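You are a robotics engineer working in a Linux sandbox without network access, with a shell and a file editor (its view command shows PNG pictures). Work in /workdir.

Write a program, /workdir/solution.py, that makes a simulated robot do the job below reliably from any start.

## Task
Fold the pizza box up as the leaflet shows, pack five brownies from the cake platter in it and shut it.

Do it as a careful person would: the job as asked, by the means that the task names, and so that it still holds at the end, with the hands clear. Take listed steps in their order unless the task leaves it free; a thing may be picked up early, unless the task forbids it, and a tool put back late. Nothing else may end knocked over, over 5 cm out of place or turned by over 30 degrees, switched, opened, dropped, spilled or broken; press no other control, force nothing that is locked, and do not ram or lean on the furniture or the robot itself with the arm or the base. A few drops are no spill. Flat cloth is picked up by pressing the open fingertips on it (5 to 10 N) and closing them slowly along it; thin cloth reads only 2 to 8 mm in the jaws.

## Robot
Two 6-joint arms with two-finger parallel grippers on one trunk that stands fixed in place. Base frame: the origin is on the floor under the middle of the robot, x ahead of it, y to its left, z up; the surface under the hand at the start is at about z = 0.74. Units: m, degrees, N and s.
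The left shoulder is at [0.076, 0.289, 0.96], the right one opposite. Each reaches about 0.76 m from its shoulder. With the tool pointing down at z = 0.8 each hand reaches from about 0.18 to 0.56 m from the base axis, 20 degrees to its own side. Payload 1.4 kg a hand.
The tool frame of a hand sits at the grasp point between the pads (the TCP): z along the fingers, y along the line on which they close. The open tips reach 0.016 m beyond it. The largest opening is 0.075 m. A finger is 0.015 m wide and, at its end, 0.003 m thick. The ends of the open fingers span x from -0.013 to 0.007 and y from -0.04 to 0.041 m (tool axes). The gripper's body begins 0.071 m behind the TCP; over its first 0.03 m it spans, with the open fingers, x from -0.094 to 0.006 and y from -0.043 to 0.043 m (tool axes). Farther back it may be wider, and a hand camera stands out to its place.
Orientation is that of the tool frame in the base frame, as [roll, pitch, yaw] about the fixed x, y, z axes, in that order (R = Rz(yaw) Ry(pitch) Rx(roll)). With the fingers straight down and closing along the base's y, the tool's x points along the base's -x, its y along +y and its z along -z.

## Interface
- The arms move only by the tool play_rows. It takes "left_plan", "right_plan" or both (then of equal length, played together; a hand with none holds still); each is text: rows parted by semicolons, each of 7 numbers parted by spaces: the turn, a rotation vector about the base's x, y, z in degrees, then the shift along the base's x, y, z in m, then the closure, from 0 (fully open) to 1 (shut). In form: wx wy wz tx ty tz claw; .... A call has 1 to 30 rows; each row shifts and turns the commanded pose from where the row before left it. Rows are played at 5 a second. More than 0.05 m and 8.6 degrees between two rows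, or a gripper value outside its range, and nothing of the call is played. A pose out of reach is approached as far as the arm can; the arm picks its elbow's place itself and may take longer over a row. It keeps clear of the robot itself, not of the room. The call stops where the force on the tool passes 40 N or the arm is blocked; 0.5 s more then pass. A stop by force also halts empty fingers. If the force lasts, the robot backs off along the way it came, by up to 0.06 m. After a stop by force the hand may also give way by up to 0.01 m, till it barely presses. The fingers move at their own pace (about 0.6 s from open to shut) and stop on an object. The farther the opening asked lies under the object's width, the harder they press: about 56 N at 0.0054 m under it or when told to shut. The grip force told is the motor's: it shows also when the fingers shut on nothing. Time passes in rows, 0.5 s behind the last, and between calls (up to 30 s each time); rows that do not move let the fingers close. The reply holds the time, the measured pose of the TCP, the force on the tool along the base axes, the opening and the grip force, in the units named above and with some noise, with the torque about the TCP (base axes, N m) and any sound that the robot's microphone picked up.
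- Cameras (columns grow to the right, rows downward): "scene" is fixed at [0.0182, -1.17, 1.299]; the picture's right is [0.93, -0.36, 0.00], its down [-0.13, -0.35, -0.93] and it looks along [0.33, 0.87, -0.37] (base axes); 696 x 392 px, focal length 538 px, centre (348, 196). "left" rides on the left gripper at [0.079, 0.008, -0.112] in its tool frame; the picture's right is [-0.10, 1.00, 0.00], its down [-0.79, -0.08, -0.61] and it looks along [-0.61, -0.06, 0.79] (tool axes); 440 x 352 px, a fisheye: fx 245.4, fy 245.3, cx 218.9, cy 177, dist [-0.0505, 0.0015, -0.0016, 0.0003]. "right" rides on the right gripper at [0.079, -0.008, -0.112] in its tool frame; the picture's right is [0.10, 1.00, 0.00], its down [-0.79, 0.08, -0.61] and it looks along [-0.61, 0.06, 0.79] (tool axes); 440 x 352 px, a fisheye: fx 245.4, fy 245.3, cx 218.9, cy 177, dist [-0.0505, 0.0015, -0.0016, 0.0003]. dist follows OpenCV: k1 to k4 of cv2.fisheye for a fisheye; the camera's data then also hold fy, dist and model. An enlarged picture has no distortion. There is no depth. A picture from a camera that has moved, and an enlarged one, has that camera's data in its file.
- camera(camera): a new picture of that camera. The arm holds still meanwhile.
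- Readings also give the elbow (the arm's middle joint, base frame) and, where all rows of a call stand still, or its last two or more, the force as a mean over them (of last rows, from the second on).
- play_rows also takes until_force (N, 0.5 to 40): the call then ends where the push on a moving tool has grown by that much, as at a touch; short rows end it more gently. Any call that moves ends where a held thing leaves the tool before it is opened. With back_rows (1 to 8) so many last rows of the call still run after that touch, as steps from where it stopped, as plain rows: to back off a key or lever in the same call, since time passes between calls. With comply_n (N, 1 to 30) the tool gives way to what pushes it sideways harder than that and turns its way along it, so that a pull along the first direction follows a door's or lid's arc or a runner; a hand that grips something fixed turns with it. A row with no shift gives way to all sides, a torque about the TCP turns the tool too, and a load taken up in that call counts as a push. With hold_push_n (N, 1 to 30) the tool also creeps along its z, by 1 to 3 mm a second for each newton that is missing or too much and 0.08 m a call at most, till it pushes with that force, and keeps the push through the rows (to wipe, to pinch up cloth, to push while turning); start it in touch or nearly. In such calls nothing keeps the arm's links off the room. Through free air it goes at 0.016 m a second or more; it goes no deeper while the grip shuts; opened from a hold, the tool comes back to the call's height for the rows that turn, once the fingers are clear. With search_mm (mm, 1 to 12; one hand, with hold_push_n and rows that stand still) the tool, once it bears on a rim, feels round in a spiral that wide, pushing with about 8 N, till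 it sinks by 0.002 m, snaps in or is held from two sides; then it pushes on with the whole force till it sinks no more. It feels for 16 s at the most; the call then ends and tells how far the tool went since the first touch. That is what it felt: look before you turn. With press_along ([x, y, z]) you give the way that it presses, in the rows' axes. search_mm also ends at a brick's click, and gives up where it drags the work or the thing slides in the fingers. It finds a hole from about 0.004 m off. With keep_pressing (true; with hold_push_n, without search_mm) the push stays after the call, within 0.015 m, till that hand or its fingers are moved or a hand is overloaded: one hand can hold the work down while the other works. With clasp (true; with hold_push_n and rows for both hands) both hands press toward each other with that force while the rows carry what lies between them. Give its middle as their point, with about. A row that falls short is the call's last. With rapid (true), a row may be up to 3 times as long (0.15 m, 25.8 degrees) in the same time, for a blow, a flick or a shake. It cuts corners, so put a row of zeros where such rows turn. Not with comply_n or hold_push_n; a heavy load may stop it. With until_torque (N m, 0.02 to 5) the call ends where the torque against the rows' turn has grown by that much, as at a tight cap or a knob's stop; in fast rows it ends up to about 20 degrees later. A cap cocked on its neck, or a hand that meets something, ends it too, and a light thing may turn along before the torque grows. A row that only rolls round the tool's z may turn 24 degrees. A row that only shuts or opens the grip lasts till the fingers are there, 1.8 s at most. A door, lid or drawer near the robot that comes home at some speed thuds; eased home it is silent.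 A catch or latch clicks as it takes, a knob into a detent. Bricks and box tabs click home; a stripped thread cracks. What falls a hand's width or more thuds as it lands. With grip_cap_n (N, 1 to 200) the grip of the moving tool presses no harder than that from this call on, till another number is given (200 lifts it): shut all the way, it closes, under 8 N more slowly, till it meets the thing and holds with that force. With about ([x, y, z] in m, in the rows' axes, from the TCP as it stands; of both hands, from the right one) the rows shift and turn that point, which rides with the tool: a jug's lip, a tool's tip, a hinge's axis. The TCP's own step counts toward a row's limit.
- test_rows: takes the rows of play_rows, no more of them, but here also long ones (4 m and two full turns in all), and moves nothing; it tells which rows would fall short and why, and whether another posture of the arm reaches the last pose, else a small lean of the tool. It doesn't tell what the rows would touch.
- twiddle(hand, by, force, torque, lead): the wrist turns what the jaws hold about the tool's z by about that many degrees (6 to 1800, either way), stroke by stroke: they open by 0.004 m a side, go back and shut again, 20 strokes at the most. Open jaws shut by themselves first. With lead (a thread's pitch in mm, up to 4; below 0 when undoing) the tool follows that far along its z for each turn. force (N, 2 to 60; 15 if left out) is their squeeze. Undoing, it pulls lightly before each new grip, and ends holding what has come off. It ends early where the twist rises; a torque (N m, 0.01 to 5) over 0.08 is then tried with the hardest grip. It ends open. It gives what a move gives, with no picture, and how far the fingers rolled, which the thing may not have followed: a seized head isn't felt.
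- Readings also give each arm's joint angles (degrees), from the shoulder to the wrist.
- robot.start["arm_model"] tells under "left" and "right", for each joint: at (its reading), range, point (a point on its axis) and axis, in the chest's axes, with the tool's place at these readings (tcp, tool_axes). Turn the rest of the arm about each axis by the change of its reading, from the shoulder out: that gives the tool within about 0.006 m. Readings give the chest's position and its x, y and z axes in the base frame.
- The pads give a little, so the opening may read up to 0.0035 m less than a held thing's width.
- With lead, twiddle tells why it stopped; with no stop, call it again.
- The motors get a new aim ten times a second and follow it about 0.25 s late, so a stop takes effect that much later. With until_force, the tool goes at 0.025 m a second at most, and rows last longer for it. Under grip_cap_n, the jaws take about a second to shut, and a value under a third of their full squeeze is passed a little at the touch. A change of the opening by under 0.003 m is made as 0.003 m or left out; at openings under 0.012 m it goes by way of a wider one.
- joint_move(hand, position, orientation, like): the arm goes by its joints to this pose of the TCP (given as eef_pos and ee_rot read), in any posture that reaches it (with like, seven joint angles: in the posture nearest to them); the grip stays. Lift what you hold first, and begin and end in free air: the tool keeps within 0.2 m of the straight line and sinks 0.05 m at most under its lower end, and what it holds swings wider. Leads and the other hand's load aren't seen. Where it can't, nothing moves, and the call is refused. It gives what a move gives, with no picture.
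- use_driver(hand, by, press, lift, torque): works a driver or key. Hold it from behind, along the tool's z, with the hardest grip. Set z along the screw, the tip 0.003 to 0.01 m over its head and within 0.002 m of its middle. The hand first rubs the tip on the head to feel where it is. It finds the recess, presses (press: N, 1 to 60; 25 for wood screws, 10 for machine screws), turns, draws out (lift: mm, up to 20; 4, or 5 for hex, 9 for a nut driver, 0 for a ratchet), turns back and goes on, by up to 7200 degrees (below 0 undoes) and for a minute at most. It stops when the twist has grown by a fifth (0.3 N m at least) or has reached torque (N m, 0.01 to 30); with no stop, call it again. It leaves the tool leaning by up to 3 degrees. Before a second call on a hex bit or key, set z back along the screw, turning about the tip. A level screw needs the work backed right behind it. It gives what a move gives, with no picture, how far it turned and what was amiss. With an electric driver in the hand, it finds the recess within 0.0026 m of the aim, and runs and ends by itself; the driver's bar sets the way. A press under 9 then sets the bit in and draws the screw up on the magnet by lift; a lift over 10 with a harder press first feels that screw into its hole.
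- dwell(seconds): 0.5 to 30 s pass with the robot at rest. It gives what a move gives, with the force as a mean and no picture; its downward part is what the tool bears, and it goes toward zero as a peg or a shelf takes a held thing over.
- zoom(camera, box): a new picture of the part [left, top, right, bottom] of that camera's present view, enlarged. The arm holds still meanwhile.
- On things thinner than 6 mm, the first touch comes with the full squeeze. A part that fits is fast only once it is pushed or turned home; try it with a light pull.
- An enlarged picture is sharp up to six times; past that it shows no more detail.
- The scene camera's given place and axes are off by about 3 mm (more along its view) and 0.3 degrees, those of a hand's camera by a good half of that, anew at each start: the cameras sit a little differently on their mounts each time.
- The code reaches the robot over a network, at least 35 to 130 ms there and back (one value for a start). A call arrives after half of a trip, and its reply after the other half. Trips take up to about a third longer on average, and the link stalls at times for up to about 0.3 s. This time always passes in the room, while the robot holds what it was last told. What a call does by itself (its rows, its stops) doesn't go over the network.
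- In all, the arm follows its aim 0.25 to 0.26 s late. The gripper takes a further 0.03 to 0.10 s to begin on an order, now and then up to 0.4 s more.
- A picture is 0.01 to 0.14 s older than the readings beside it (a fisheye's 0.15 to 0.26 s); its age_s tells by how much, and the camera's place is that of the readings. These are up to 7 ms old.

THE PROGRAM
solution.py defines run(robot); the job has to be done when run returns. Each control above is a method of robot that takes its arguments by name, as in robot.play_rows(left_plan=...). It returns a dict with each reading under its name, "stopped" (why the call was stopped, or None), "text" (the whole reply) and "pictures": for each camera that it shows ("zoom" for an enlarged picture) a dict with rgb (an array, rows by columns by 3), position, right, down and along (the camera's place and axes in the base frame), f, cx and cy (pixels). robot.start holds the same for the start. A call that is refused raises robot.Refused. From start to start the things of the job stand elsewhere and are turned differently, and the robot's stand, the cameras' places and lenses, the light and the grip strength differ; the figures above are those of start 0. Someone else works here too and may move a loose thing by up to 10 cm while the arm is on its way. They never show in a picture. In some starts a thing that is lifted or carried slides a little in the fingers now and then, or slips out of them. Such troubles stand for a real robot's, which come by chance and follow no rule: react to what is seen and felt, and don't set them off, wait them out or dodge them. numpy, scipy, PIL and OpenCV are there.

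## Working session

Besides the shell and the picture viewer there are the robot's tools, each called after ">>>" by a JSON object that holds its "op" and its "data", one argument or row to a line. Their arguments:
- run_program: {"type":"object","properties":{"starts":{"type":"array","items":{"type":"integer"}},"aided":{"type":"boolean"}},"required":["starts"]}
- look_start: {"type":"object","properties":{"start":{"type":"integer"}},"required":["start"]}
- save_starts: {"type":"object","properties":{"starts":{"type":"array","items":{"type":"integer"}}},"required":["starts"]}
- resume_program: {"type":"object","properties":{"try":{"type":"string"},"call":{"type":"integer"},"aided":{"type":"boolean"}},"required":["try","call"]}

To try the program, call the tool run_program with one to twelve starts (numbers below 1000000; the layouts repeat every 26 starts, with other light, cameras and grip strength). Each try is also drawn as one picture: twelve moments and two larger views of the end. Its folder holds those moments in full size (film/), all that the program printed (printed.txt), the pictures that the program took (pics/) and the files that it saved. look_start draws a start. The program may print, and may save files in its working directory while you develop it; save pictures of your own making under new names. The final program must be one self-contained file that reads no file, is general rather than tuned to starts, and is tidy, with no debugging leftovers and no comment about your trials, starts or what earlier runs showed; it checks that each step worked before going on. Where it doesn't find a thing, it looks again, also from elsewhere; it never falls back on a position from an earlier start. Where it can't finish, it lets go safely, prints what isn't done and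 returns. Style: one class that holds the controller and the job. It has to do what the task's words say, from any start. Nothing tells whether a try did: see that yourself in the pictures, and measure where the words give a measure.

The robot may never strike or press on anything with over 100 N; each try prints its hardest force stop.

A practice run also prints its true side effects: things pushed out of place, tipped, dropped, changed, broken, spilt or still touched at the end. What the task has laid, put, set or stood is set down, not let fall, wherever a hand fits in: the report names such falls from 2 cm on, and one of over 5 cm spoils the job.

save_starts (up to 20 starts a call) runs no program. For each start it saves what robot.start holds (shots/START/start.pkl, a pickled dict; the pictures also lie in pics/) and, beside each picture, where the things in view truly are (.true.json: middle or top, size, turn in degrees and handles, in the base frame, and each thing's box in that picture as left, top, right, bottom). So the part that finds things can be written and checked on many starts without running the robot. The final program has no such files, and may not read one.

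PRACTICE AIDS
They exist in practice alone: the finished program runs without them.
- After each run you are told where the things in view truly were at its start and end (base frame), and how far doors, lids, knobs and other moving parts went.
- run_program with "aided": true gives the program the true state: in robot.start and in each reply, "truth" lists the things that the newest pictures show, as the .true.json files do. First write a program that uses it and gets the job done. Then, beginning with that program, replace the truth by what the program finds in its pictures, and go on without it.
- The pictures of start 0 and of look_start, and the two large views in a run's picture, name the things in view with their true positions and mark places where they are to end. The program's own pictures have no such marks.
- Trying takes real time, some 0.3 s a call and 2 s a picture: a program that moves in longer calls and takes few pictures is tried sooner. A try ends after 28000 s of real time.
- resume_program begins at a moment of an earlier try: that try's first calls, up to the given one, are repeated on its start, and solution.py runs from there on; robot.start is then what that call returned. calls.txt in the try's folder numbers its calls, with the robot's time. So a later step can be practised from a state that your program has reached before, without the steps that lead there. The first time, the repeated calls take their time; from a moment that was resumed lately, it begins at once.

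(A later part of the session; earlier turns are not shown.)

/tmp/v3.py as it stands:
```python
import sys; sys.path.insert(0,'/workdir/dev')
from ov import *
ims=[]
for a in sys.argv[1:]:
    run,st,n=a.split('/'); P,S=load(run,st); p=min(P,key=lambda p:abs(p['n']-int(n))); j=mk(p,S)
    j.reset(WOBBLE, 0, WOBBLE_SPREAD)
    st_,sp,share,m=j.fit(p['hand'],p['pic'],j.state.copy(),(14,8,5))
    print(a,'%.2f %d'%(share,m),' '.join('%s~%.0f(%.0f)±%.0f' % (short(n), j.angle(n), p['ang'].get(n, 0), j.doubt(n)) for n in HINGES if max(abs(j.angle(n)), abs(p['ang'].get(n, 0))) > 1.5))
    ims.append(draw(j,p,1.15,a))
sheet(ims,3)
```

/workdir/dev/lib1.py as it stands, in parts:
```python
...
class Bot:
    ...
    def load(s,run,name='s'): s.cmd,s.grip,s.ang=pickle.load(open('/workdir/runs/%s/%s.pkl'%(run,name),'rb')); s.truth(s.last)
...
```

```bash
cd /workdir; cat src/c_move.py; cat src/i_shut.py
```

```text
    def snap(self, hand):
        """A picture from a hand's camera, without its colour cast: the gripper's body, at the bottom, is grey."""
        picture = self.robot.camera(camera=hand)['pictures'][hand]
        grey = picture['rgb'][300:, 170:280].mean((0, 1))
        gain = self.gain.setdefault(hand, grey.mean() / grey)
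        return {**picture, 'rgb': np.clip(picture['rgb'] * gain, 0, 255).astype(np.uint8)}

    def balance(self, hand, picture):
        """Set the colours of a hand's camera so that the flat blank has the usual colour of card."""
        view = self.from_above(hand, picture, CARD, self.state[BOX][:2] - (0.09, 0.25), (36, 70), 0.005)
        _, warmth, light = colour_planes(view)
        card = view[(warmth > 0.17) & (light > 2 * DARK)]
        if len(card) > 300:
            self.gain[hand] *= CARD_COLOUR / np.median(card, 0)

    def overhead(self, hand, x, y, height, yaw, pitch):
        """Take a hand to a view of the table; y and yaw are given as for the left hand."""
        self.glide(hand, Way(vec(x, y * SIDE[hand], TABLE + height), attitude(yaw * SIDE[hand], pitch), OPEN, np.zeros(6)))

    def look(self, hand):
        """Find the box from where the hand is, or else from farther off."""
        for view in (None, (0.28, 0.1, 0.22, 0, -6), (0.3, 0.25, 0.23, -40, -3), (0.3, 0, 0.2, -20, 0), (0.4, 0.2, 0.2, -70, 0)):
            if view:
                self.let_go()
                self.overhead(hand, *view)
            picture = self.snap(hand)
            if self.observe(hand, picture):
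                return picture
        raise GiveUp('the box is not to be seen')

    # ------------------------------------------------------------ what the arms can reach

    def way(self, point, tool, width, tip=TIP, force=NONE, at=None):
        """A waypoint, given in the box frame: the tool's point tip is there, and pushes with force (or at does)."""
        origin, axes = self.box_frame()
        tool = axes @ tool
        arm, force = np.broadcast_arrays(tool @ (tip if at is None else at), force @ axes.T)
        return Way(origin + point @ axes.T - tool @ tip, tool, width, np.concatenate([force, cross(arm, force)], -1))

    def carried(self, way, place):
        """The waypoint as it would be if the box stood at this place (x, y, yaw)."""
        swing = spin((place[..., 2:] - self.state[BOX][2]) * Z)
        return Way(place * [1, 1, 0] + TABLE * Z + apply(swing, way.tcp - self.box_frame()[0]), swing @ way.tool, way.width,
                   np.concatenate([apply(swing, way.wrench[..., :3]), apply(swing, way.wrench[..., 3:])], -1))

    def motor_angles(self, hand, way):
        """The joints' readings at a waypoint, how far the command must lie beyond them, and the reach to spare."""
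        errors = self.state[ARM[hand]]
        q, spare = inverse(self.root[hand] + errors[12:15], way.tcp, way.tool)
        jacobian, weight = forward(self.root[hand], q)[2:4]
        give = apply(undo(jacobian), way.wrench) / STIFFNESS
        strain = np.linalg.norm(apply(jacobian[..., :3, :], give), axis=-1)
        give = give * (MOST_STRAIN / np.maximum(strain, MOST_STRAIN))[..., None]
        return q - errors[:6] - errors[6:12] * weight + FLEX * give, give, np.minimum(spare - 0.004, 0.4 * (0.125 - strain))

    def margin(self, hand, way):
        """How far a waypoint is within the arm's limits, in degrees of its joints or in mm."""
        q, give, spare = self.motor_angles(hand, way)
        tcp, tool, *_, forearm = forward(self.root[hand], q + give)
        hull = tcp[..., None, :] + HULL @ undo(tool)
        ledge = (outside(hull, *LEDGE) - LEDGE_GAP - 0.012 * (np.abs(hull[..., 1]) > 0.22)).min(-1)
        ledge = np.minimum(ledge, outside(hull - self.root[hand], *COLUMN).min(-1) - LEDGE_GAP)
        for points, gap in ((hull, 0.046), (forearm, 0.09)):
            ledge = np.minimum(ledge, np.linalg.norm(points[..., :2] - POLE, axis=-1).min(-1) - gap)
        joints = [np.minimum(a - JOINT_RANGE[:, 0], JOINT_RANGE[:, 1] - a).min(-1) for a in (q, q + give)]
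        elbow = np.minimum(q, q + give)[..., 2] - ELBOW_BEND - np.radians(8)
        return np.minimum(1000 * np.minimum(spare, ledge - self.shy[hand]), np.degrees(np.min([elbow, *joints], 0)))

    def leeway(self, way, points):
        """The gap in mm between a hand at a waypoint and points that are given in the box frame."""
        origin, axes = self.box_frame()
        local = (origin + np.r_[points, [-Z]] @ axes.T - way.tcp[..., None, :]) @ way.tool
        body = np.minimum(outside(local, vec(-0.044, 0, -0.13), vec(0.05, 0.06, 0.07)),
                          outside(local, vec(0.05, 0, -0.125), vec(0.05, 0.02, 0.025)))
        local[..., 1] = np.abs(np.abs(local[..., 1]) - np.asarray(way.width)[..., None] / 2)
        normals, distances = finger_faces(0)
        return 1000 * np.minimum((local @ normals.T - distances).max(-1), body).min(-1)

    # ------------------------------------------------------------ moving the arms

    def rebase(self, hand, width, stopped=False):
        """Take the arm's present pose as the start of its next move. After a stop the robot does so, too."""
        q = inverse(self.root[hand], *self.read_pose(hand))[0]
        lag = 0 * q if stopped else inverse(self.root[hand], *self.command[hand])[0] - q
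        self.lag[hand] = np.clip(lag, -2.5 * FRICTION_LAG, 2.5 * FRICTION_LAG)
        self.joints[hand], self.command[hand] = q, forward(self.root[hand], q + self.lag[hand])[:2]
        self.aim[hand] = Way(*self.true_pose(hand), width, np.zeros(6))

    def row_count(self, hand, way, step, by_joints):
        ends = sum(self.motor_angles(hand, stack([self.aim[hand], way]))[:2])
        tcp, tool = forward(self.root[hand], ends)[:2]
        swing = np.abs(ends[1] - ends[0]).max() / 0.23 if by_joints else np.linalg.norm(rotvec_of(tool[1] @ tool[0].T)) / 0.115
        return int(max(np.linalg.norm(tcp[1] - tcp[0]) / step, abs(way.width - self.aim[hand].width) / step, swing)) + 1

    def row(self, hand, way, share, by_joints):
        """The row that goes on to this share of the leg to a waypoint. It allows for the joints' give and friction."""
        start = self.aim[hand]
        tcp, width, wrench = (start[k] + share * (way[k] - start[k]) for k in (0, 2, 3))
        if by_joints:
            first, last = sum(self.motor_angles(hand, stack([start, way]))[:2])
            q, give = first + (last - first) * (1 - np.cos(np.pi * share) + 2 * share) / 4, 0
        else:
            tool = spin(share * rotvec_of(way.tool @ start.tool.T)) @ start.tool
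            q, give, _ = self.motor_angles(hand, Way(tcp, tool, width, wrench))
        lag, change = self.lag[hand], q - self.joints[hand]
        most = np.maximum(FRICTION_LAG, np.abs(lag) - 0.2 * np.abs(change))
        self.lag[hand] = np.clip(lag + 6 * change, -np.where(lag < 0, most, FRICTION_LAG), np.where(lag > 0, most, FRICTION_LAG))
        (from_tcp, from_tool), (tcp, tool) = self.command[hand], forward(self.root[hand], q + give + self.lag[hand])[:2]
        self.joints[hand], self.command[hand] = q, (tcp, tool)
        return np.r_[np.degrees(rotvec_of(tool @ from_tool.T)), tcp - from_tcp, np.clip(1 - width / OPEN, 0, 1)]

    def move(self, plans, step=0.035, still=0, by_joints=False, **options):
        """Play each hand's waypoints, in step with the other's. Tells whether they were played to their end."""
        rows, legs = [], []
        last = max(map(len, plans.values())) - 1
        for leg in range(last + 1):
            ends = {hand: ways[min(leg, len(ways) - 1)] for hand, ways in plans.items()}
            count = max(self.row_count(hand, end, step, by_joints) for hand, end in ends.items())
            easing = [count - 0.25] * bool(still and leg == last)
            for share in np.r_[1:count, easing, count] / count:
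                row = np.array([self.row(hand, end, share, by_joints) for hand, end in ends.items()])
                size = max(np.linalg.norm(row[:, :3], axis=1).max() / 8.5, np.linalg.norm(row[:, 3:6], axis=1).max() / 0.049)
                parts = int(size / (3 if by_joints else 1)) + 1
                rows += [row / ([parts] * 6 + [1])] * parts
                legs += [leg] * parts
            self.aim.update(ends)
        rows = np.array(rows + [rows[-1] * ([0] * 6 + [1])] * still)
        if still:                                          # the fingers answer sooner than the arm
            rows[1:, :, 6] = rows[:-1, :, 6].copy()
        for first in range(0, len(rows), 30):
            texts = {hand + '_plan': ';'.join(' '.join('%.5f' % value for value in row) for row in rows[first:first + 30, number])
                     for number, hand in enumerate(plans)}
            self.reading = self.robot.play_rows(**texts, **options, **({'rapid': True} if by_joints else {}))
            self.clicks += self.reading['text'].count('click')
            stopped, short = self.reading['stopped'], re.search(r'out of reach[^(]*\(row (\d+)', self.reading['text'])
            if stopped:
                self.recover(plans)
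                slipped = re.search(r'row (\d+).*held thing left', stopped)
                leg = legs[min(first + int(slipped.group(1)), len(legs)) - 1] if slipped else None
                return bool(slipped) and self.move({hand: ways[min(leg, len(ways) - 1):] for hand, ways in plans.items()},
                                                   step, still, by_joints, **options)
            if short:
                for number, hand in enumerate(plans):
                    self.take_back(hand, rows[first + int(short.group(1)) - 1:, number])
                return False
        return True

    def take_back(self, hand, rows):
        """Strike from the record of a hand's command the rows that were not played: all but a part of the first."""
        told = re.search(hand + r' hand out of reach(.*?)short by ([\d.]+) m and ([\d.]+) deg', self.reading['text'])
        lacking = np.hypot(float(told.group(2)), 0.002 * float(told.group(3))) if told else 0
        rows[0] *= lacking / max(np.linalg.norm(rows[0, :6] * np.repeat([0.002, 1], 3)), lacking, 1e-6)
        self.shy[hand] += 0.001 * bool(told and 'meet the robot' in told.group(1))
        (tcp, tool), held = self.command[hand], self.aim[hand]
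        for row in rows[::-1]:
            tcp, tool = tcp - row[3:6], spin(-np.radians(row[:3])) @ tool
        self.rebase(hand, held.width)
        self.command[hand], self.aim[hand] = (tcp, tool), self.aim[hand]._replace(wrench=held.wrench)

    def recover(self, moved):
        """After a stop, go on from where the arms are, and press on the box again."""
        for hand in HANDS:
            held = self.aim[hand]
            self.rebase(hand, held.width, stopped=True)
            if hand in self.bracing and hand not in moved:
                self.move({hand: [held._replace(tcp=self.aim[hand].tcp)]})

    def settle(self, plans, tolerance=0.002, **options):
        """Move through free air, and correct the last pose till it is met. Tells whether it nearly is."""
        for _ in range(3):
            if self.move(plans, still=1, **options):
                for hand, ways in plans.items():
                    self.rebase(hand, ways[-1].width)
            miss = max(np.linalg.norm(self.aim[hand].tcp - ways[-1].tcp) for hand, ways in plans.items())
            if miss < tolerance:
                break
            plans, options = {hand: ways[-1:] for hand, ways in plans.items()}, {}
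        return miss < max(tolerance, 0.005)

    def glide(self, hand, way, tolerance=0.02):
        """Travel to a waypoint in free air, over the top of the box. The other hand is parked first, if it is idle."""
        if OTHER[hand] not in self.bracing and not (self.holding and hand == 'right'):
            self.park(OTHER[hand])
        return self.settle({hand: self.over_the_box(hand, way)}, tolerance, step=0.06, by_joints=True)

    def over_the_box(self, hand, way):
        height = TABLE + max(0.045 + self.rim()[:, 2].max(), 0.075)
        return [lifted(end, max(height - end.tcp[2], 0)) for end in (self.aim[hand], way) if end.tcp[2] < height - 0.01] + [way]

    def park(self, hand):
        spot = Way(vec(0.3, 0.45 * SIDE[hand], TABLE + 0.24), attitude(), OPEN, np.zeros(6))
        if np.linalg.norm(self.aim[hand].tcp - spot.tcp) > 0.03:
            self.settle({hand: self.over_the_box(hand, spot)}, 0.03, step=0.06, by_joints=True)

    # ------------------------------------------------------------ shutting the lid

    def shut_phases(self, across, pitch, raised=88):
        """Waypoints to get under the lid, to stand it up, to ease off, to lead the wings and then the flap in,
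        to press the lid down near its front edge and to come away."""
        rest, bent, at = self.angle('back wall'), self.angle('lid'), partial(self.lid_way, across, pitch)
        return [[at(rest, bent, 0.27, 72, 0.03), at(rest, bent, 0.165, 72, 0.022)],
                [at(*step, push=1) for step in ((rest + 8, bent, 0.165, 72), *self.RISE)],
                [at(90, 9, 0.14, 64, push=0.5)],
                [at(*step, push=2) for step in ((92, 28, 0.13, 58), (92, 42, 0.12, 50), (92, 55, 0.11, 40))],
                [at(*step, push=3) for step in ((raised + 2, 66, 0.105, 32), (raised, 76, 0.1, 27))]
                + [at(raised, 90, 0.1, 22, push=push) for push in (4, 8)],
                [at(90, 90, 0.1, 20, push=2), at(90, 90, 0.1, 18, 0.012), at(90, 90, 0.165, 12, 0.014)]
                + [at(90, 90, 0.165, 12, push=push) for push in (0, 5, 12)],
                [at(90, 90, 0.165, 12, off) for off in (0.004, 0.03, 0.12)]]

    def backstop_way(self, y, z):
        return self.way(vec(0, y, z) / 1000, turn(X, -35) @ attitude(), 0)

    def backstop(self, *steps):
        """Move the shut fingers of the left hand in front of the front wall, by steps of y and z in mm."""
        self.settle({'left': [self.backstop_way(y, z) for y, z in steps]}, 0.004, step=0.02)

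    def lower_lid(self):
        """Push the lid over with the right hand, while the left one keeps the box from tipping and sliding."""
        choice = self.easiest([Choice(60 * abs(across) + 0.1 * pitch, 'right', partial(self.lid_path, across, pitch))
                               for across, pitch in product((0, 0.025, 0.05, -0.03, -0.06), (0, 12, 24))], False)
        self.park('right')
        self.take_box(28, 0.03)
        self.hold_still(12, 28)
        under, rise, ease, wings, _, press, away = self.shut_phases(*choice.phases.args)
        self.glide('right', lifted(under[0], 0.12))
        self.settle({'right': under}, 0.005)
        self.move({'right': rise + ease}, step=0.016, still=1)
        self.leave_box(28, 0.03)
        self.backstop((125, 70), (112, 27))
        self.move({'left': [self.backstop_way(106, 27)]}, step=0.01)
        for raised in (88, 82, 76):
            self.move({'right': wings}, step=0.012, still=1)
            flap = self.shut_phases(*choice.phases.args, raised)[4]
            self.move({'right': flap}, step=0.01, still=4)
            if self.in_box('right', TIP)[0][2] < 0.066:
                break
            self.move({'right': flap[1::-1]}, step=0.014)
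            wings = wings[-1:]
        self.backstop((135, 50), (230, 150))
        self.move({'right': press}, step=0.014, still=3)
        self.settle({'right': away}, 0.03, step=0.012)
        self.disturb(0.008, 3)

    def lid_path(self, across, pitch):
        return [way for phase in self.shut_phases(across, pitch) for way in (phase[0], phase[-1])]

    def shut(self):
        for _ in range(3):
            self.lower_lid()
            self.park('right')
            self.glide('left', self.way(vec(0, 0.02, 0.17), attitude(-80), OPEN))
            picture = self.snap('left')
            if len(self.find_brownies('left', picture, CARD, self.state[BOX][:2], vec(0.05, 0.05))) < 2:
                break
            self.inspect({'back wall': (45, 20), 'lid': (10, 25)})
        else:
            raise GiveUp('the lid does not go down')
        for hinge in ('back wall', 'far wing', 'near wing', 'flap'):
            self.expect(hinge, 90, 3)
        self.expect('lid', 86, 4)
        self.press_wall()
        self.inspect({'lid': (80, 14)})
        if self.angle('back wall') + self.angle('lid') < 171:
            raise GiveUp('the lid does not stay shut')

    # ------------------------------------------------------------ the whole job

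    def retire(self):
        """Let go of the box and take both hands out of the way."""
        self.move({'right': [self.aim['right']._replace(width=OPEN, wrench=np.zeros(6))]} if self.holding else
                  {hand: [self.aim[hand]] for hand in HANDS}, still=1, grip_cap_n=200)
        if self.holding:
            self.settle({'right': [lifted(self.aim['right'], 0.05)]}, 0.03)
            self.park('right')
            self.reset(TILT, 0, 0)
            self.leave_box()
        self.let_go()
        for hand in HANDS:
            self.park(hand)

    def steps(self):
        return [('find the blank and the brownies', self.survey), ('fold the sides up', self.fold_sides),
                ('stand the sides upright', self.flatten_sides), ('fold the ears in', self.fold_ears),
                ('roll the front wall over the ears', self.fold_front_wall),
                ('crease the back wall, the wings and the flap', self.fold_lid), ('pack five brownies', self.pack),
                ('shut the lid', self.shut)]

    def run(self):
        steps = self.steps()
        try:
            while steps:
                steps[0][1]()
                del steps[0]
        except (GiveUp, self.robot.Refused) as trouble:
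            print('Stopped: %s. Not done: %s.' % (trouble, '; '.join(name for name, _ in steps)))
        self.retire()
```

```bash
cd /workdir; cat src/g_lid.py; cat dev/lg.sh; ls runs | tail -14
```

```text
    # ------------------------------------------------------------ the back wall and the lid

    # For a panel as the blank lies flat: a point of its crease, the jaws astride of it, the corner of the jaws
    # that is nearest to the crease, and how far from the crease that corner grips.
    ASTRIDE = {
        'far wing': (vec(0.092, -0.308, 0), turn(Z, 24) @ attitude(roll=90), vec(0.007, 0, 0.016), 0.025),
        'near wing': (vec(-0.092, -0.308, 0), turn(Z, -24) @ turn(Y, 180) @ attitude(roll=90), vec(0.007, 0, 0.016), 0.025),
        'flap': (vec(0, -0.3457, 0), turn(Z, -25) @ attitude(roll=90), vec(0.002, 0, 0.016), 0.014),
    }

    WALL_GRIP = 28                                         # a harder grip would squeeze the wall's tabs out of their slots

    def jaw_way(self, hinge, raised, twist, width, off=0.0, up=0.0, bent=None, pull=0):
        """The jaws are astride of a panel of the lid, which is twisted so far; off and up take them away from it."""
        crease, tool, lead, reach = self.ASTRIDE[hinge]
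        rotation, shift = self.posed('lid', {'back wall': raised, 'lid': self.angle('lid') if bent is None else bent})
        swing = turn(cross(PANELS[hinge].outward, Z), twist)
        return self.way(rotation @ (crease + reach * swing @ PANELS[hinge].outward + up * Z) + shift, rotation @ swing @ tool,
                        width, lead + off * Z, -pull * rotation[:, 1], lead)

    def vee_way(self, hinge, raised, slant, width, gap=0.0, off=0.0, depth=0.03):
        """One finger is behind a panel's parent, gap away from it, and the other beyond the standing panel."""
        (crease, tool, lead, _), panel = self.ASTRIDE[hinge], PANELS[hinge]
        rotation, shift = self.posed(panel.parent, {'back wall': raised})
        return self.way(rotation @ (crease - depth * panel.outward - (CARD / 2 + gap) * Z) + shift,
                        rotation @ turn(cross(panel.outward, Z), -slant) @ tool, width,
                        lead + vec(0, -np.sign(tool[2, 1]) * max(width, 0.006) / 2, off))

    def wall_grip(self, height=17, width=0.0, press=0):
        """The left hand's jaws are astride of the front wall, their tips so many mm up; it may hold the box down."""
        return self.way(vec(-16, 98, height) / 1000, attitude(), width, force=-press * Z, at=TIP - 0.06 * Y * (press > 5))

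    def twist_phases(self, hinge, raised, bend):
        """Waypoints to grip a panel of the raised lid, to twist it over and back to where it rests, and to let go."""
        rest, settled = self.angle('back wall'), 0.6 * bend - 6
        first = 28 * (hinge == 'near wing')
        return [[self.jaw_way(hinge, rest, first, OPEN, 0.085, 0.04), self.jaw_way(hinge, rest, first, OPEN, 0.08)],
                [self.jaw_way(hinge, rest, first, 0.065)], [self.jaw_way(hinge, rest, first, 0)],
                [self.jaw_way(hinge, rest + (raised - rest) * min(2 * share, 1), first + share * (bend - first), 0)
                 for share in np.linspace(0, 1, 11)],
                [self.jaw_way(hinge, raised + share * (rest - raised), bend + share * (settled - bend), 0) for share in (0.25, 0.5, 0.75, 1)],
                [self.jaw_way(hinge, rest, settled, 0.025, off) for off in (0, 0.04, 0.08)]]

    def squeeze_phases(self, hinge, raised):
        """Waypoints to come astride of a standing panel and its parent, to squeeze them flat and to let go."""
        rest, vee = self.angle('back wall'), partial(self.vee_way, hinge)
        slant, gap, depth = 0, 0.018, 0.056
        return [[vee(rest, slant, OPEN, gap, off) for off in (0.078, 0.062)], [vee(rest, slant, OPEN, gap)],
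                [vee((rest + raised) / 2, (slant + 48) / 2, OPEN), vee(raised, 48, OPEN)],
                [vee(raised, *step, depth=depth) for step in ((46, 0.062), (38, 0.052), (22, 0.038))]
                + [vee(raised, *step, depth=(depth + 0.03) / 2) for step in ((8, 0.022), (0, 0.008))],
                [vee(raised, 0, 0, depth=(depth + 0.03) / 2)],
                [vee(raised, 0, 0.03), vee(raised, 0, OPEN), vee((rest + raised) / 2, 0, OPEN), vee(rest, 0, OPEN, gap),
                 vee(rest, 0, OPEN, gap, 0.07)]]

    def take_box(self, height=17, opening=0.045):
        """Grip the front wall with the left hand."""
        for _ in range(3):
            self.glide('left', self.wall_grip(100, opening))
            self.look('left')
            if self.settle({'left': [self.wall_grip(65, opening)]}, 0.003):
                self.move({'left': [self.wall_grip(height, opening)]}, step=0.02)
                self.move({'left': [self.wall_grip(height)]}, still=4, grip_cap_n=self.WALL_GRIP)
                self.holding = self.holds_wall()
                if self.holding:
                    return
                self.leave_box(height, opening)
        raise GiveUp('the front wall cannot be gripped')

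    def leave_box(self, height=17, opening=0.04):
        self.bracing.clear()
        self.holding = False
        self.settle({'left': [self.wall_grip(height), self.wall_grip(height, opening), self.wall_grip(75, opening)]}, 0.03, step=0.02, grip_cap_n=200)
        self.disturb(0.002, 0.5)

    def hold_still(self, press, height=17):
        """Have the left hand, which grips the front wall, bear down on the table."""
        self.move({'left': [self.wall_grip(height), self.wall_grip(height, press=press)]}, step=0.012)
        self.bracing.add('left')

    def present(self, x, y, yaw, tilt):
        """Take the box that the left hand grips to a place, and stand it there, tipped on its front edge."""
        for _ in range(3):
            self.bracing.clear()
            self.state[TILT] = np.radians(max(tilt, 7))
            ways = [lifted(self.wall_grip(), 0.008)]
            self.state[BOX] = x, y, np.radians(yaw)
            self.settle({'left': ways + [lifted(self.wall_grip(), 0.008)]}, 0.004, step=0.025)
            self.reset(TILT, np.radians(tilt), np.radians(2 * (tilt > 0)))
            self.hold_still(3 if tilt else 14)
            self.disturb(0.006, 2)
            if self.holds_wall():
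                return
            self.reset(TILT, 0, 0)
            self.leave_box()
            self.disturb(0.02, 6)
            self.take_box()
        raise GiveUp('the box slips out of the hand')

    def stand_back(self, x, y, height, tool=None):
        """Take the right hand in a straight line to a place that is clear of the lid."""
        self.settle({'right': [Way(vec(x, y, TABLE + height), self.aim['right'].tool if tool is None else tool, OPEN, np.zeros(6))]},
                    0.03, step=0.05)

    def peer(self, way):
        self.settle({'right': self.over_the_box('right', way) if self.angle('back wall') < 10 else [way]}, 0.01, step=0.05)
        self.observe('right', self.snap('right'))

    def twist(self, hinge, raised, bend):
        """Grip a panel of the lid and bend it over."""
        for _ in range(3):
            self.peer(self.twist_phases(hinge, raised, bend)[0][0])
            near, around, grip, twist, back, away = self.twist_phases(hinge, raised, bend)
            self.settle({'right': near[1:] + around}, 0.004)
            self.move({'right': grip}, still=2, grip_cap_n=200)
            if self.layers('right') != 1:
                self.move({'right': around + near[1:]}, step=0.02)
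                self.expect('back wall', self.angle('back wall'), 7)
                continue
            self.move({'right': twist}, step=0.02, still=SET if 'wing' in hinge else 2)
            held = self.layers('right') > 0
            self.move({'right': back + away}, step=0.02)
            self.expect(hinge, *((0.6 * bend - 12, 6) if held else (35, 20)))
            self.expect('back wall', self.angle('back wall'), 5)
            self.expect('lid', self.angle('lid'), 3)
            if held:
                return
        raise GiveUp('the %s cannot be gripped' % hinge)

    def squeeze(self, hinge, raised):
        """Squeeze a standing panel flat against its parent, so that it springs back to a right angle."""
        for _ in range(3):
            self.peer(self.squeeze_phases(hinge, raised)[0][0])
            near, around, slant, close, flat, away = self.squeeze_phases(hinge, raised)
            self.settle({'right': near[1:] + around}, 0.004)
            self.move({'right': slant + close}, step=0.014)
            self.move({'right': flat}, still=3)
            held = self.layers('right') == 2
            self.settle({'right': away}, 0.03, step=0.025)
            self.expect(hinge, *((94, 4.5) if held else (65, 15)))
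            if held:
                return
            self.disturb(0.006, 2)
        raise GiveUp('the %s does not stay folded in' % hinge)

    def lid_way(self, across, pitch, raised, bent, along, lean, off=0.0, push=0.0):
        """The shut fingers touch the lid's outer face, so far along it from its hinge."""
        rotation, shift = self.posed('lid', {'back wall': raised, 'lid': bent})
        spot, yaw = vec(across, -0.1525 - along, -CARD / 2 - 0.002 - off), np.interp(lean, (40, 70), (0, -20))
        return self.way(rotation @ spot + shift, turn(X, self.state[TILT] * 180 / np.pi) @ turn(Y, -pitch) @ attitude(yaw, roll=lean), 0,
                        force=push * (rotation[:, 2] + 0.5 * rotation[:, 1] * (bent < 60)))

    RISE = ((45, 0, 0.165, 72), (62, 3, 0.16, 70), (80, 8, 0.15, 68), (92, 17, 0.14, 64))     # as lid_way takes them

    def raise_back_wall(self, x):
        """Tip the box, put a finger under its lid, let the box down again and push the lid upright."""
        at = partial(self.lid_way, -0.02, 0)
        for _ in range(3):
            self.glide('right', Way(vec(0.36, -0.33, TABLE + 0.26), attitude(-35, roll=72), 0, np.zeros(6)), 0.03)
            self.present(x, 0.16, 0, 32)
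            raised = max(self.angle('back wall') - 4, -4)
            self.settle({'right': [at(raised, -2, along, 72, 0.035) for along in (0.275, 0.2)]}, 0.006, step=0.04)
            plans = {hand: [] for hand in HANDS}
            for tilt in np.linspace(32, 0, 6):
                self.reset(TILT, np.radians(tilt), 0)
                plans['left'].append(self.wall_grip(press=3))
                plans['right'].append(at(max(38 - 1.2 * tilt, raised), 0, 0.185, 72))
            self.move(plans, step=0.015)
            self.hold_still(14)
            self.move({'right': [at(*step, push=1) for step in self.RISE]}, step=0.02, still=2)
            self.settle({'right': [at(*step) for step in self.RISE[::-1]] + [at(24, 0, along, 72, 0.02) for along in (0.18, 0.27)]},
                        0.03, step=0.03)
            self.stand_back(0.33, -0.25, 0.32, attitude(-25, roll=50))
            self.disturb(0.006, 2)
            self.expect('lid', -1, 2)
            self.expect('back wall', 24, 10)
            self.observe('right', self.snap('right'))
            if self.angle('back wall') > 14:
                return
        raise GiveUp('the back wall does not stay up')

    def fold_lid(self):
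        """With the box in the left hand, crease the back wall, the wings and the flap."""
        x = np.clip(0.355, self.table_edge + 0.04, self.platter_edge - 0.14)
        self.take_box()
        self.raise_back_wall(x)
        self.present(x, 0.3, -22, 14)
        self.twist('far wing', 28, 168)
        self.stand_back(x - 0.065, -0.08, 0.31)
        self.present(x, 0.25, -10, 13)
        self.twist('near wing', 30, 168)
        self.stand_back(0.33, -0.24, 0.32, attitude(-25, roll=60))
        self.present(x, 0.14, 8, 6)
        self.twist('flap', 20, 123)
        self.squeeze('flap', 60)
        self.stand_back(0.36, -0.33, 0.26, attitude(-25, roll=70))
        self.present(max(0.302, self.platter_edge - 0.274), 0.12, 0, 0)
        self.leave_box()
        self.expect('back wall', 24, 7)
        self.expect('lid', -3, 7)
        self.press_wall()
#!/bin/bash
# lg.sh RUN START FROM TO [regex]: compact log
awk -v a=$3 -v b=$4 '/^#[0-9]+ /{n=substr($1,2)+0} n>=a&&n<=b' /workdir/runs/$1_start$2/log.txt | grep -E "${5:-.}" | sed -E 's/ g[0-9]{2} / /g; s/ g0 / /g; s/ w0.0//g; s/ w7[45]\.[0-9]//g; s/(left|right) hand out of reach.*(would meet the|joint) ([a-z0-9]+).*short by ([0-9.]+) m.*/OOR \3 \4/; s/ t[0-9]+ / /; s/:[0-9]+//; s/ cpu.*//; s/[a-zA-Z]+~-?[01]\(-?[012]\)±[0-9]+ ?//g; s/ +/ /g' | cut -c1-${W:-150}
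086_start6
086_start8
087_start26
087_start27
087_start29
087_start32
087_start33
087_start34
087_start35
087_start36
087_start37
087_start39
087_start40
087_start49
```

```bash
cd /workdir; W=170 dev/lg.sh 087 26 325 366
```

```text
#325 carry |r 153,-48,39 w42.0 g3 F-3,-2,-0 
#326 carry |r 153,-48,72 w42.0 g2 F-1,-1,-1 
#327 carry |r -41,-47,73 w42.0 g2 F1,0,-0 
#328 place |r -40,-44,15 w42.1 g2 F0,-1,2 
#329 place |r -38,-53,10 w42.0 g2 F-0,0,2 
#330 place B305,120,0.0 |r -39,-56,8 w62.0 F-0,-0,2 
#331 place |r -40,-60,84 w62.0 F0,0,-1 
#332 look_in |r -2,-66,183 F-1,-1,-1 
#333 look_in SEE r ok 0.82 188 est 307,120,-0.0 FW~89(89)±1 WT~77(88)±4 IW~98(91)±3 BW~24(24)±3 L~0(-10)±5 FL~94(95)±7 fS~91(91)±1 fFE~83(90)±2 fBE~95(98)±4 fW~89(93)±4 n
#334 pick |r 286,-166,127 w70.6 F-1,-0,0 
#336 park |r -5,-570,224 w73.6 F1,-1,0 
#337 pick |l 282,-138,134 w69.0 F3,-0,1 
#338 pick |l 280,-134,122 w69.0 F-2,0,-1 
#340 pick |l 302,-138,53 w69.0 F-2,1,0 
#342 pick |l 304,-142,50 w69.0 F-2,2,1 
#343 pick |l 314,-145,27 w69.0 F1,-1,0 
#345 pick |l 314,-147,27 w42.4 g2 F1,0,3 
#345 pick |l 314,-147,27 w42.4 g2 F1,0,3 
#346 pick |l 304,-143,29 w42.3 g2 F2,-2,-1 
#347 carry |l 154,13,36 w42.4 g2 F1,-0,-1 
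#348 carry |l 152,14,72 w42.4 g2 F2,-1,-1 
#349 carry B234,106,14.0 BW=22 |l 44,13,76 w42.3 g2 F2,1,-0 
#351 place B227,104,16.0 |l 48,10,16 w41.9 g3 F-1,0,4 
#351 place |l 48,10,16 w41.9 g3 F-1,0,4 
#352 place B221,99,16.0 |l 47,-9,13 w41.9 g3 F1,2,4 
#353 place B270,205,2.0 tilt170 |l 45,-9,9 w61.9 F-0,-0,0 heard: thud, thud, thud
#354 place B274,204,3.0 tilt165 |l 39,-7,85 w61.9 F-0,-0,-1 
#355 look_in |l -2,-1,192 w73.1 F-1,0,-1 
#356 look_in SEE l FAIL 0.00 0 anew est 307,120,-0.0 FW~89(90)±2 WT~77(88)±5 IW~98(91)±4 BW~24(22)±3 L~0(-10)±5 FL~94(95)±7 fS~91(92)±2 fFE~83(90)±3 fBE~95(97)±5 fW~89(93
#357 overhead |l -29,-18,203 w73.1 F-1,1,0 
#358 look_in SEE l FAIL 0.00 0 anew est 307,120,-0.0 FW~89(90)±2 WT~77(88)±5 IW~98(91)±4 BW~24(22)±3 L~0(-10)±5 FL~94(95)±7 fS~91(92)±2 fFE~83(90)±3 fBE~95(97)±5 fW~89(93
#359 overhead |l -7,130,214 w73.1 F1,-1,1 
#360 look_in SEE l FAIL 0.17 18 anew est 307,120,-0.0 FW~89(90)±2 WT~77(88)±5 IW~98(91)±4 BW~24(22)±3 L~0(-10)±5 FL~94(95)±7 fS~91(92)±2 fFE~83(90)±3 fBE~95(97)±5 fW~89(9
#361 overhead |l -8,-119,183 w73.1 F-2,3,-1 
#362 look_in SEE l FAIL 0.00 0 anew est 307,120,-0.0 FW~89(90)±2 WT~77(88)±5 IW~98(91)±4 BW~24(22)±3 L~0(-10)±5 FL~94(95)±7 fS~91(92)±2 fFE~83(90)±3 fBE~95(97)±5 fW~89(93
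#363 overhead B274,205,3.0 tilt165 |l 94,80,183 w73.1 F1,-0,0 
#364 look_in SEE l FAIL 0.14 40 anew est 307,120,-0.0 FW~89(90)±2 WT~77(88)±5 IW~98(91)±4 BW~24(22)±3 L~0(-10)±5 FL~94(95)±7 fS~91(92)±2 fFE~83(90)±3 fBE~95(97)±5 fW~89(9
GIVEUP the box is not to be seen
MARK stop #364 nBE=92 nS=90 BW=22 nW=93 L=-10 nFE=90 FW=90 fBE=97 fS=92 FL=95 fW=93 IW=91 WT=88 fFE=90
#365 retire |l 94,80,183 w73.1 F1,-1,-0 |r -5,-570,223 w73.6 F0,1,-0 
#366 park |l -6,332,224 w73.1 F1,0,0 
MARK end #366 nBE=92 nS=90 BW=22 nW=93 L=-10 nFE=90 FW=90 fBE=97 fS=92 FL=95 fW=93 IW=91 WT=88 fFE=90
```

```bash
cd /workdir; awk '/^#[0-9]+ /{n=substr($1,2)+0} n>=343&&n<=352' runs/087_start26/log.txt | cut -c1-260; ls runs/087_start26 runs/087_start26/film; cat dev/v3.py | head -40; cat dev/mk.sh; cat /tmp/e.py
```

```text
#343 t717 pick:1689  |l 314,-145,27 w69.0 g0 F1,-1,0 
#345 t722 pick:1690  |l 314,-147,27 w42.4 g2 F1,0,3 
#345 t722 pick:1690  |l 314,-147,27 w42.4 g2 F1,0,3 
#346 t724 pick:1692  |l 304,-143,29 w42.3 g2 F2,-2,-1 
#347 t726 carry:1710  |l 154,13,36 w42.4 g2 F1,-0,-1 
#348 t727 carry:1712  |l 152,14,72 w42.4 g2 F2,-1,-1 
#349 t729 carry:1713 B234,106,14.0 BW=22 |l 44,13,76 w42.3 g2 F2,1,-0 
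#351 t732 place:1723 B227,104,16.0  |l 48,10,16 w41.9 g3 F-1,0,4 
#351 t732 place:1723  |l 48,10,16 w41.9 g3 F-1,0,4 
#352 t734 place:1724 B221,99,16.0  |l 47,-9,13 w41.9 g3 F1,2,4 
runs/087_start26:
calls.txt
film
film.png
log.txt
pics
pics.pkl
printed.txt
snaps.pkl
solution.py
trace.pkl

runs/087_start26/film:
00_0s.png
01_26s.png
02_71s.png
03_101s.png
04_129s.png
05_168s.png
06_244s.png
07_305s.png
08_389s.png
09_484s.png
10_668s.png
11_755s.png
# v3.py run/start/n ... : prior overlay (or posterior with a trailing +)
import sys; sys.path.insert(0,'/workdir/dev')
from vev import *
ims=[]
for a in sys.argv[1:]:
    run,st,n=a.rstrip('+').split('/'); P,S=balanced(run,st); p=min(P,key=lambda p:abs(p['n']-int(n))); j=mk(p,S)
    if a[-1]=='+': j.observe(p['hand'],p['pic'])
    print(a,(j.state[BOX]*[1e3,1e3,57.3]-p['box']*[1e3,1e3,1]).round(),' '.join('%s~%.0f(%.0f)±%.0f' % (short(n), j.angle(n), p['ang'].get(n, 0), j.doubt(n)) for n in HINGES if abs(j.angle(n)-p['ang'].get(n, 0)) > 4))
    ims.append(draw(j,p,1.15,a))
sheet(ims,3)
#!/bin/bash
cd /workdir; cat src/[a-y]_*.py dev/wrap.py $1 > solution.py; cp solution.py /tmp/job.py; python3 -m py_compile solution.py && rm -rf __pycache__
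class Exp(Dev):
    def FINGERTIP(s, h): return -s.width(h) / 2 * Y * (h == 'left' and s.stage == 4)
    def roll(s):
        s.rolls = getattr(s, 'rolls', 0) + 1
        if s.rolls > 3: raise GiveUp('three rolls failed')
        r = super().roll(); s.mark('roll'); return r
def run(robot): main(robot, lambda j: j.go(), retire=True, cls=Exp)
```

```bash
cd /workdir; ls dev; cat dev/devlog.py 2>/dev/null | head -150
```

```text
arm_arm.pkl
cal1.pkl
cal1.py
cal2.py
cal20.pkl
cal3.py
ev.py
exp0.py
fake.py
flap.py
kin0.py
ko.py
ko2.py
ko3.py
leaflet.png
lg.sh
lib0.py
lib1.py
lib2.py
mk.sh
mont.py
old
ov.py
pin.py
pin2.py
pinch0.py
pst.py
pw.py
rep
rv.py
show.py
snap.py
stitch.py
strokes.py
sub.py
tab.py
top.png
trace.py
v3.py
vev.py
vis0.py
wl.py
wrap.py
```

```bash
cd /workdir; cat dev/wrap.py; cat dev/trace.py | head -40
```

```text
# ---------------------------------------------------------------- DEV
import os, sys, pickle, glob, traceback
np.set_printoptions(precision=1, suppress=True, linewidth=220)
START = int(re.findall(r'start(\d+)', os.getcwd())[-1]) if 'start' in os.getcwd() else -1
START_DRY = '/dry' in os.getcwd()
def short(n): return {'front wall':'FW','wall top':'WT','inner wall':'IW','back wall':'BW','lid':'L','flap':'FL'}.get(n) or n[0]+''.join(w[0] for w in n.split()[1:]).upper()
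def own(n): return n[10:].replace('left', 'far').replace('right', 'near').replace('lid wing', 'wing').replace('lid flap', 'flap')
def pad(j):
    n = TILT + 1 - len(j.state); j.state = np.pad(j.state, (0, n)); j.spread = np.pad(j.spread, (0, n))
class Spy:
    def __init__(s, robot):
        s.r, s.start, s.n, s.Refused = robot, robot.start, 0, robot.Refused
        s.ang, s.seen, s.box, s.br, s.t, s.tilt = {}, {}, None, [], 0, 0; s.trace = [(0, 'start', {}, {a: b for a, b in robot.start.items() if a not in ('pictures', 'truth')})]; s.take(robot.start)
    def take(s, r):
        s.t = r.get('time_s', s.t); T = r.get('truth') or []
        s.seen = {own(t['name']): t['now'] for t in T if 'now' in t}; s.ang.update(s.seen)
        for t in T:
            if t['name'] == 'pizza box': s.box = vec(*t['centre'][:2], (t['yaw'] + 360) % 360 - 180); s.tilt = t['tilt']
        b = [t for t in T if t['name'] == 'brownie']
        if b: s.br = b
    def __getattr__(s, name):
        def f(**k):
            r = getattr(s.r, name)(**k); s.n += 1; s.take(r); s.last = r; s.trace.append((s.n, name, k, {a: b for a, b in r.items() if a not in ('pictures', 'truth')})); return r
        return f
class Dev(PizzaBoxJob):
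    SAVE = None
    def __init__(s, robot, resume=None):
        s.out = open('log.txt', 'w', buffering=1); s.snaps = {}; s.pics = []; s.told = {}
        super().__init__(Spy(robot))
        if resume:
            S = pickle.load(open(glob.glob('/workdir/runs/%s_start%d' % (resume, START))[0] + '/snaps.pkl', 'rb'))
            t = min(S, key=lambda t: abs(t - robot.start['time_s'])); d = pickle.loads(S[t]); s.robot.n = d.pop('n'); s.robot.ang = {**d.pop('ang'), **s.robot.ang}
            d['aim'] = {h: Way(*w) for h, w in d['aim'].items()}; d['bracing'] = set(d['bracing']); s.__dict__.update(d); pad(s); s.gain.update({h: g.mean() / g for h, g in s.__dict__.pop('grey', {}).items()}); s.snaps[t] = S[t]; s.say('resumed at call', s.robot.n, 't', t, robot.start['time_s'])
    def say(s, *a): print(*a, file=s.out)
    def keep(s):
        d = {k: v for k, v in s.__dict__.items() if k not in ('robot', 'out', 'snaps', 'pics', 'told', 'hold', 'out_dir')}
        d['aim'] = {h: tuple(w) for h, w in s.aim.items()}
        d['reading'] = {k: v for k, v in s.reading.items() if k != 'pictures'}
        s.snaps[s.robot.t] = pickle.dumps({**d, 'n': s.robot.n, 'ang': dict(s.robot.ang)})
    def where(s):
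        fr = [f for f in traceback.extract_stack() if f.name not in ('move', 'where', 'observe', 'head', 'settle', 'glide', 'look', 'plan', '<module>', 'run', 'main')]
        return '%s:%d' % (fr[-1].name[:9], fr[-1].lineno) if fr else ''
    def head(s):
        R = s.robot; ch = {n: v for n, v in R.seen.items() if abs(v - s.told.get(n, 0)) >= 1}; s.told.update(ch)
        b = '' if R.box is None else ' B%.0f,%.0f,%.1f%s' % (R.box[0] * 1e3, R.box[1] * 1e3, R.box[2], ' tilt%s' % R.tilt if R.tilt else '')
        if b == s.told.get('b'): b = ''
        else: s.told['b'] = b
        return '#%d t%.0f %s%s %s' % (R.n, R.t, s.where(), b, ' '.join('%s=%.0f' % (short(n), v) for n, v in ch.items()))
    def move(s, plans, *a, **k):
        ok = super().move(plans, *a, **k); o = ''
        if START_DRY:
            for h, w in plans.items():
                m = s.margin(h, stack(w))
                if m.min() < 2: o += ' MARG%s%.0f@%d/%d' % (h[0], m.min(), m.argmin(), len(m))
            g = s.between(s.occupied('left', s.aim['left'], True), s.occupied('right', s.aim['right'], True))
            if g < 5: o += ' GAP%.0f' % g
        for h in plans:
            p, T = s.in_box(h, TIP + (s.FINGERTIP(h) if hasattr(s, 'FINGERTIP') else 0)); F = np.array(s.reading[h + '_contact_force']) @ s.box_frame()[1]
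            o += ' |%s %.0f,%.0f,%.0f w%.1f g%.0f F%.0f,%.0f,%.0f' % (h[0], *p * 1e3, s.width(h) * 1e3, s.reading[h + '_gripper_force'], *F)
        x = [l for l in s.reading['text'].split('\n') if 'out of reach' in l or 'ound' in l[:8] or 'hear' in l or 'lick' in l]
        s.say(s.head() + o, (s.reading['stopped'] or '')[-110:], *[l[-150:] for l in x]); s.keep()
        return ok
    def rebase(s, *a, **k):
        super().rebase(*a, **k)
        if len(s.aim) == 2: s.keep()
    def observe(s, hand, picture):
        s.pics.append(dict(n=s.robot.n, hand=hand, pic=picture, state=s.state.copy(), spread=s.spread.copy(), reading={k: v for k, v in s.reading.items() if k not in ('pictures', 'truth')}, aim=dict(s.aim), sighted=set(s.sighted), ang=dict(s.robot.ang), box=s.robot.box))
        ok = super().observe(hand, picture); R = s.robot; e = s.state[BOX]
        A = ' '.join('%s~%.0f(%.0f)±%.0f' % (short(n), s.angle(n), R.ang.get(n, 0), s.doubt(n)) for n in HINGES if max(abs(s.angle(n)), abs(R.ang.get(n, 0))) > 1.5)
        s.say(s.head(), 'SEE', hand[0], 'ok' if ok else 'FAIL', '%.2f %d %s' % (s.match[0], s.match[1], 'anew' * s.match[2]), 'est %.0f,%.0f,%.1f' % (e[0] * 1e3, e[1] * 1e3, np.degrees(e[2])), A); s.keep()
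        return ok
    def plan(s, choices, places=None, *a):
        import time; t = time.process_time(); sc, c, p = r = super().plan(choices, places, *a); A = getattr(c.phases, 'args', ())[:4]
        eul = lambda T: Rotation.from_matrix(T @ np.diag([-1., 1, -1])).as_euler('zxy', degrees=True).round()
        if len(choices) > 1 or places is not None or s.where().startswith('arrange'): s.say('PLAN', s.where(), 's%.0f %s %s' % (sc, (p * [1e3, 1e3, 57.3]).round() if places is not None else '-', c.hand[0]), *[eul(x) if np.ndim(x) == 2 else x for x in A], 'cpu%.1f' % (time.process_time() - t))
        if sc < 0 and places is None and s.where().startswith('arrange'):
            for c2 in choices[:3]: s.say('   WHY', s.why(c2.hand, stack([w for ph in c2.phases() for w in ph])))
        return r
    def why(s, hand, way):
        q, give, spare = s.motor_angles(hand, way); tcp, tool, *_, balls = forward(s.root[hand], q + give); hull = tcp[..., None, :] + HULL @ undo(tool)
        P = dict(ledge=1e3 * (outside(hull, *LEDGE) - LEDGE_GAP - 0.012 * (np.abs(hull[..., 1]) > 0.22)).min(-1), col=1e3 * (outside(hull - s.root[hand], *COLUMN).min(-1) - LEDGE_GAP), spare=1e3 * spare, table=s.over_table(way), all=s.margin(hand, way))
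        for k, v in enumerate(np.degrees(np.minimum(q + give - JOINT_RANGE[:, 0], JOINT_RANGE[:, 1] - q - give)).T): P['j%d' % (k + 1)] = v
        return ' '.join('%s%.0f@%d' % (k + '=', v.min(), v.argmin()) for k, v in P.items() if v.min() < 8)
    def settle(s, plans, tolerance=0.002, **k):
        ok = super().settle(plans, tolerance, **k)
        if not ok: s.say('MISS', *['%s %.0f' % (h[0], 1e3 * np.linalg.norm(s.aim[h].tcp - w[-1].tcp)) for h, w in plans.items()])
        return ok
    def go(s, last=99):
        s.stage = getattr(s, 'stage', 0)
        for name, step in s.steps()[s.stage:last]:
            step(); s.stage += 1; s.mark('stage%d' % s.stage)
            if s.stage == 1: s.say('EDGES table %.3f platter %.3f loose' % (s.table_edge, s.platter_edge), np.array(s.loose) * [1e3, 1e3, 1, 10])
            pickle.dump(s.snaps, open('snaps.pkl', 'wb'))
    def mark(s, tag):
        R = s.robot; m = 'MARK %s #%d t%.0f ' % (tag, R.n, R.t) + ' '.join('%s=%.0f' % (short(n), v) for n, v in R.ang.items() if abs(v) > 1.5); s.say(m); START >= 0 and print(m if tag in ('stop', 'end') else ' '.join(m.split()[1:4]), end='; '); s.keep()
def main(robot, steps, resume=None, cls=None, retire=False):
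    j = (cls or Dev)(robot, resume)
    try: steps(j)
    except GiveUp as e: print('GIVEUP', e); j.say('GIVEUP', e)
    except Exception: print(traceback.format_exc()[-700:]); j.say(traceback.format_exc())
    if retire:
        try: j.mark('stop'); j.retire()
        except Exception: print(traceback.format_exc()[-700:]); j.say(traceback.format_exc())
    j.mark('end'); pickle.dump(j.robot.trace, open('trace.pkl', 'wb')); pickle.dump(j.snaps, open('snaps.pkl', 'wb')); pickle.dump([{**p, 'aim': {h: tuple(w) for h, w in p['aim'].items()}} for p in j.pics], open('pics.pkl', 'wb'))
import sys,pickle,glob; sys.path.insert(0,'/tmp')
from job import *
def load(d):
    T=pickle.load(open('/workdir/runs/%s/trace.pkl'%d,'rb')); r0=T[0][3]
    root={h:vec(0.06,y,0)+r0['chest position'] for h,y in zip(HANDS,(.3,-.3))}
    pose=lambda r,h:(np.array(r[h+'_eef_pos']),Rotation.from_euler('xyz',r[h+'_ee_rot'],degrees=True).as_matrix())
    out={}
    for h in HANDS:
        c=pose(r0,h); L=[]
        for n,name,k,r in T:
            for row in (k.get(h+'_plan') or '').split(';'):
                if row: v=np.array(row.split(),float); c=(c[0]+v[3:6],spin(np.radians(v[:3]))@c[1])
            q=inverse(root[h],*pose(r,h))[0]; qc=inverse(root[h],*c)[0]; J,w=forward(root[h],q)[2:4]
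            tau=-J.T@np.r_[r[h+'_contact_force'],r[h+'_ft_torque']]
            L.append(dict(n=n,name=name,q=q,qc=qc,tau=tau,w=w,t=r['time_s'],k=k,r=r))
        out[h]=L
    return out
```

```bash
cd /workdir; cat > /tmp/tr.py <<'E'
import sys,pickle,numpy as np
np.set_printoptions(precision=3,suppress=True,linewidth=200)
T=pickle.load(open('/workdir/runs/%s_start%s/trace.pkl'%tuple(sys.argv[1:3]),'rb'))
a,b=map(int,sys.argv[3:5])
for n,name,k,r in T:
    if a<=n<=b:
        s=''
        for h in ('left','right'):
            p=k.get(h+'_plan')
            if p:
                R=np.array([x.split() for x in p.split(';')],float)
                s+=' %s %d rows sum %s pos %s rot %s q %s'%(h[0],len(R),R[:,:6].sum(0),np.array(r[h+'_eef_pos']),np.array(r[h+'_ee_rot']).round(),np.array(r[h+'_joint angles']).round())
        print(n,name,s,{x:y for x,y in k.items() if 'plan' not in x},r.get('stopped'))
        if len(sys.argv)>5: print(r['text'][:int(sys.argv[5])])
E
python3 /tmp/tr.py 087 26 343 353
```

```text
343 play_rows  l 5 rows sum [-0.28   0.06   0.229  0.001  0.004 -0.04 ] pos [ 0.608 -0.022  0.781] rot [-180.   40.  152.] q [31. 71.  0. 45. 24. 91.  2.] {} None
344 play_rows  l 6 rows sum [0. 0. 0. 0. 0. 0.] pos [ 0.609 -0.022  0.781] rot [-180.   40.  152.] q [31. 71.  0. 45. 24. 91.  2.] {'grip_cap_n': 4.5} stopped in row 6 (left hand): the held thing left the tool; the commanded pose is now the measured one
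345 play_rows  l 6 rows sum [ 1.092  3.412 -0.35  -0.014  0.002 -0.025] pos [ 0.608 -0.024  0.779] rot [-179.   40.  152.] q [31. 71.  0. 45. 24. 91.  2.] {'grip_cap_n': 4.5} None
346 play_rows  l 2 rows sum [-0.989 -1.655  0.     0.006 -0.004  0.045] pos [ 0.599 -0.02   0.784] rot [-179.   37.  152.] q [31. 71.  0. 43. 29. 91.  2.] {} None
347 play_rows  l 10 rows sum [ 12.419   8.459 -59.977  -0.142   0.165  -0.005] pos [0.459 0.141 0.79 ] rot [-178.   23.   92.] q [ 18.  42.   0.  91.  40.  67. -69.] {} None
348 play_rows  l 2 rows sum [-0.229 -0.709  0.     0.004 -0.001  0.04 ] pos [0.457 0.143 0.826] rot [-178.   23.   92.] q [ 18.  38.   0.  88.  47.  67. -69.] {} None
349 play_rows  l 6 rows sum [ 0.855  0.37   0.198 -0.118  0.001 -0.005] pos [0.349 0.143 0.829] rot [-179.   24.   92.] q [ 24.  17.   0. 121.  33.  68. -62.] {} None
350 play_rows  l 6 rows sum [-0.088  1.509 -0.138 -0.006 -0.001 -0.072] pos [0.352 0.139 0.769] rot [180.  24.  92.] q [ 24.  26.   0. 125.  18.  68. -62.] {} stopped in row 6 (left hand): the held thing left the tool; the commanded pose is now the measured one
351 play_rows  l 3 rows sum [ 0.734  2.938 -0.299 -0.012  0.006 -0.009] pos [0.352 0.141 0.768] rot [-180.   24.   92.] q [ 24.  26.   0. 125.  18.  68. -62.] {} None
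352 play_rows  l 6 rows sum [ 0.477 -0.719  0.186  0.001 -0.022 -0.004] pos [0.35  0.122 0.765] rot [-180.   24.   92.] q [ 28.  28.   0. 124.  17.  69. -59.] {} None
353 play_rows  l 4 rows sum [0. 0. 0. 0. 0. 0.] pos [0.35  0.121 0.761] rot [-179.   24.   92.] q [ 28.  28.   0. 124.  17.  69. -59.] {} None
```

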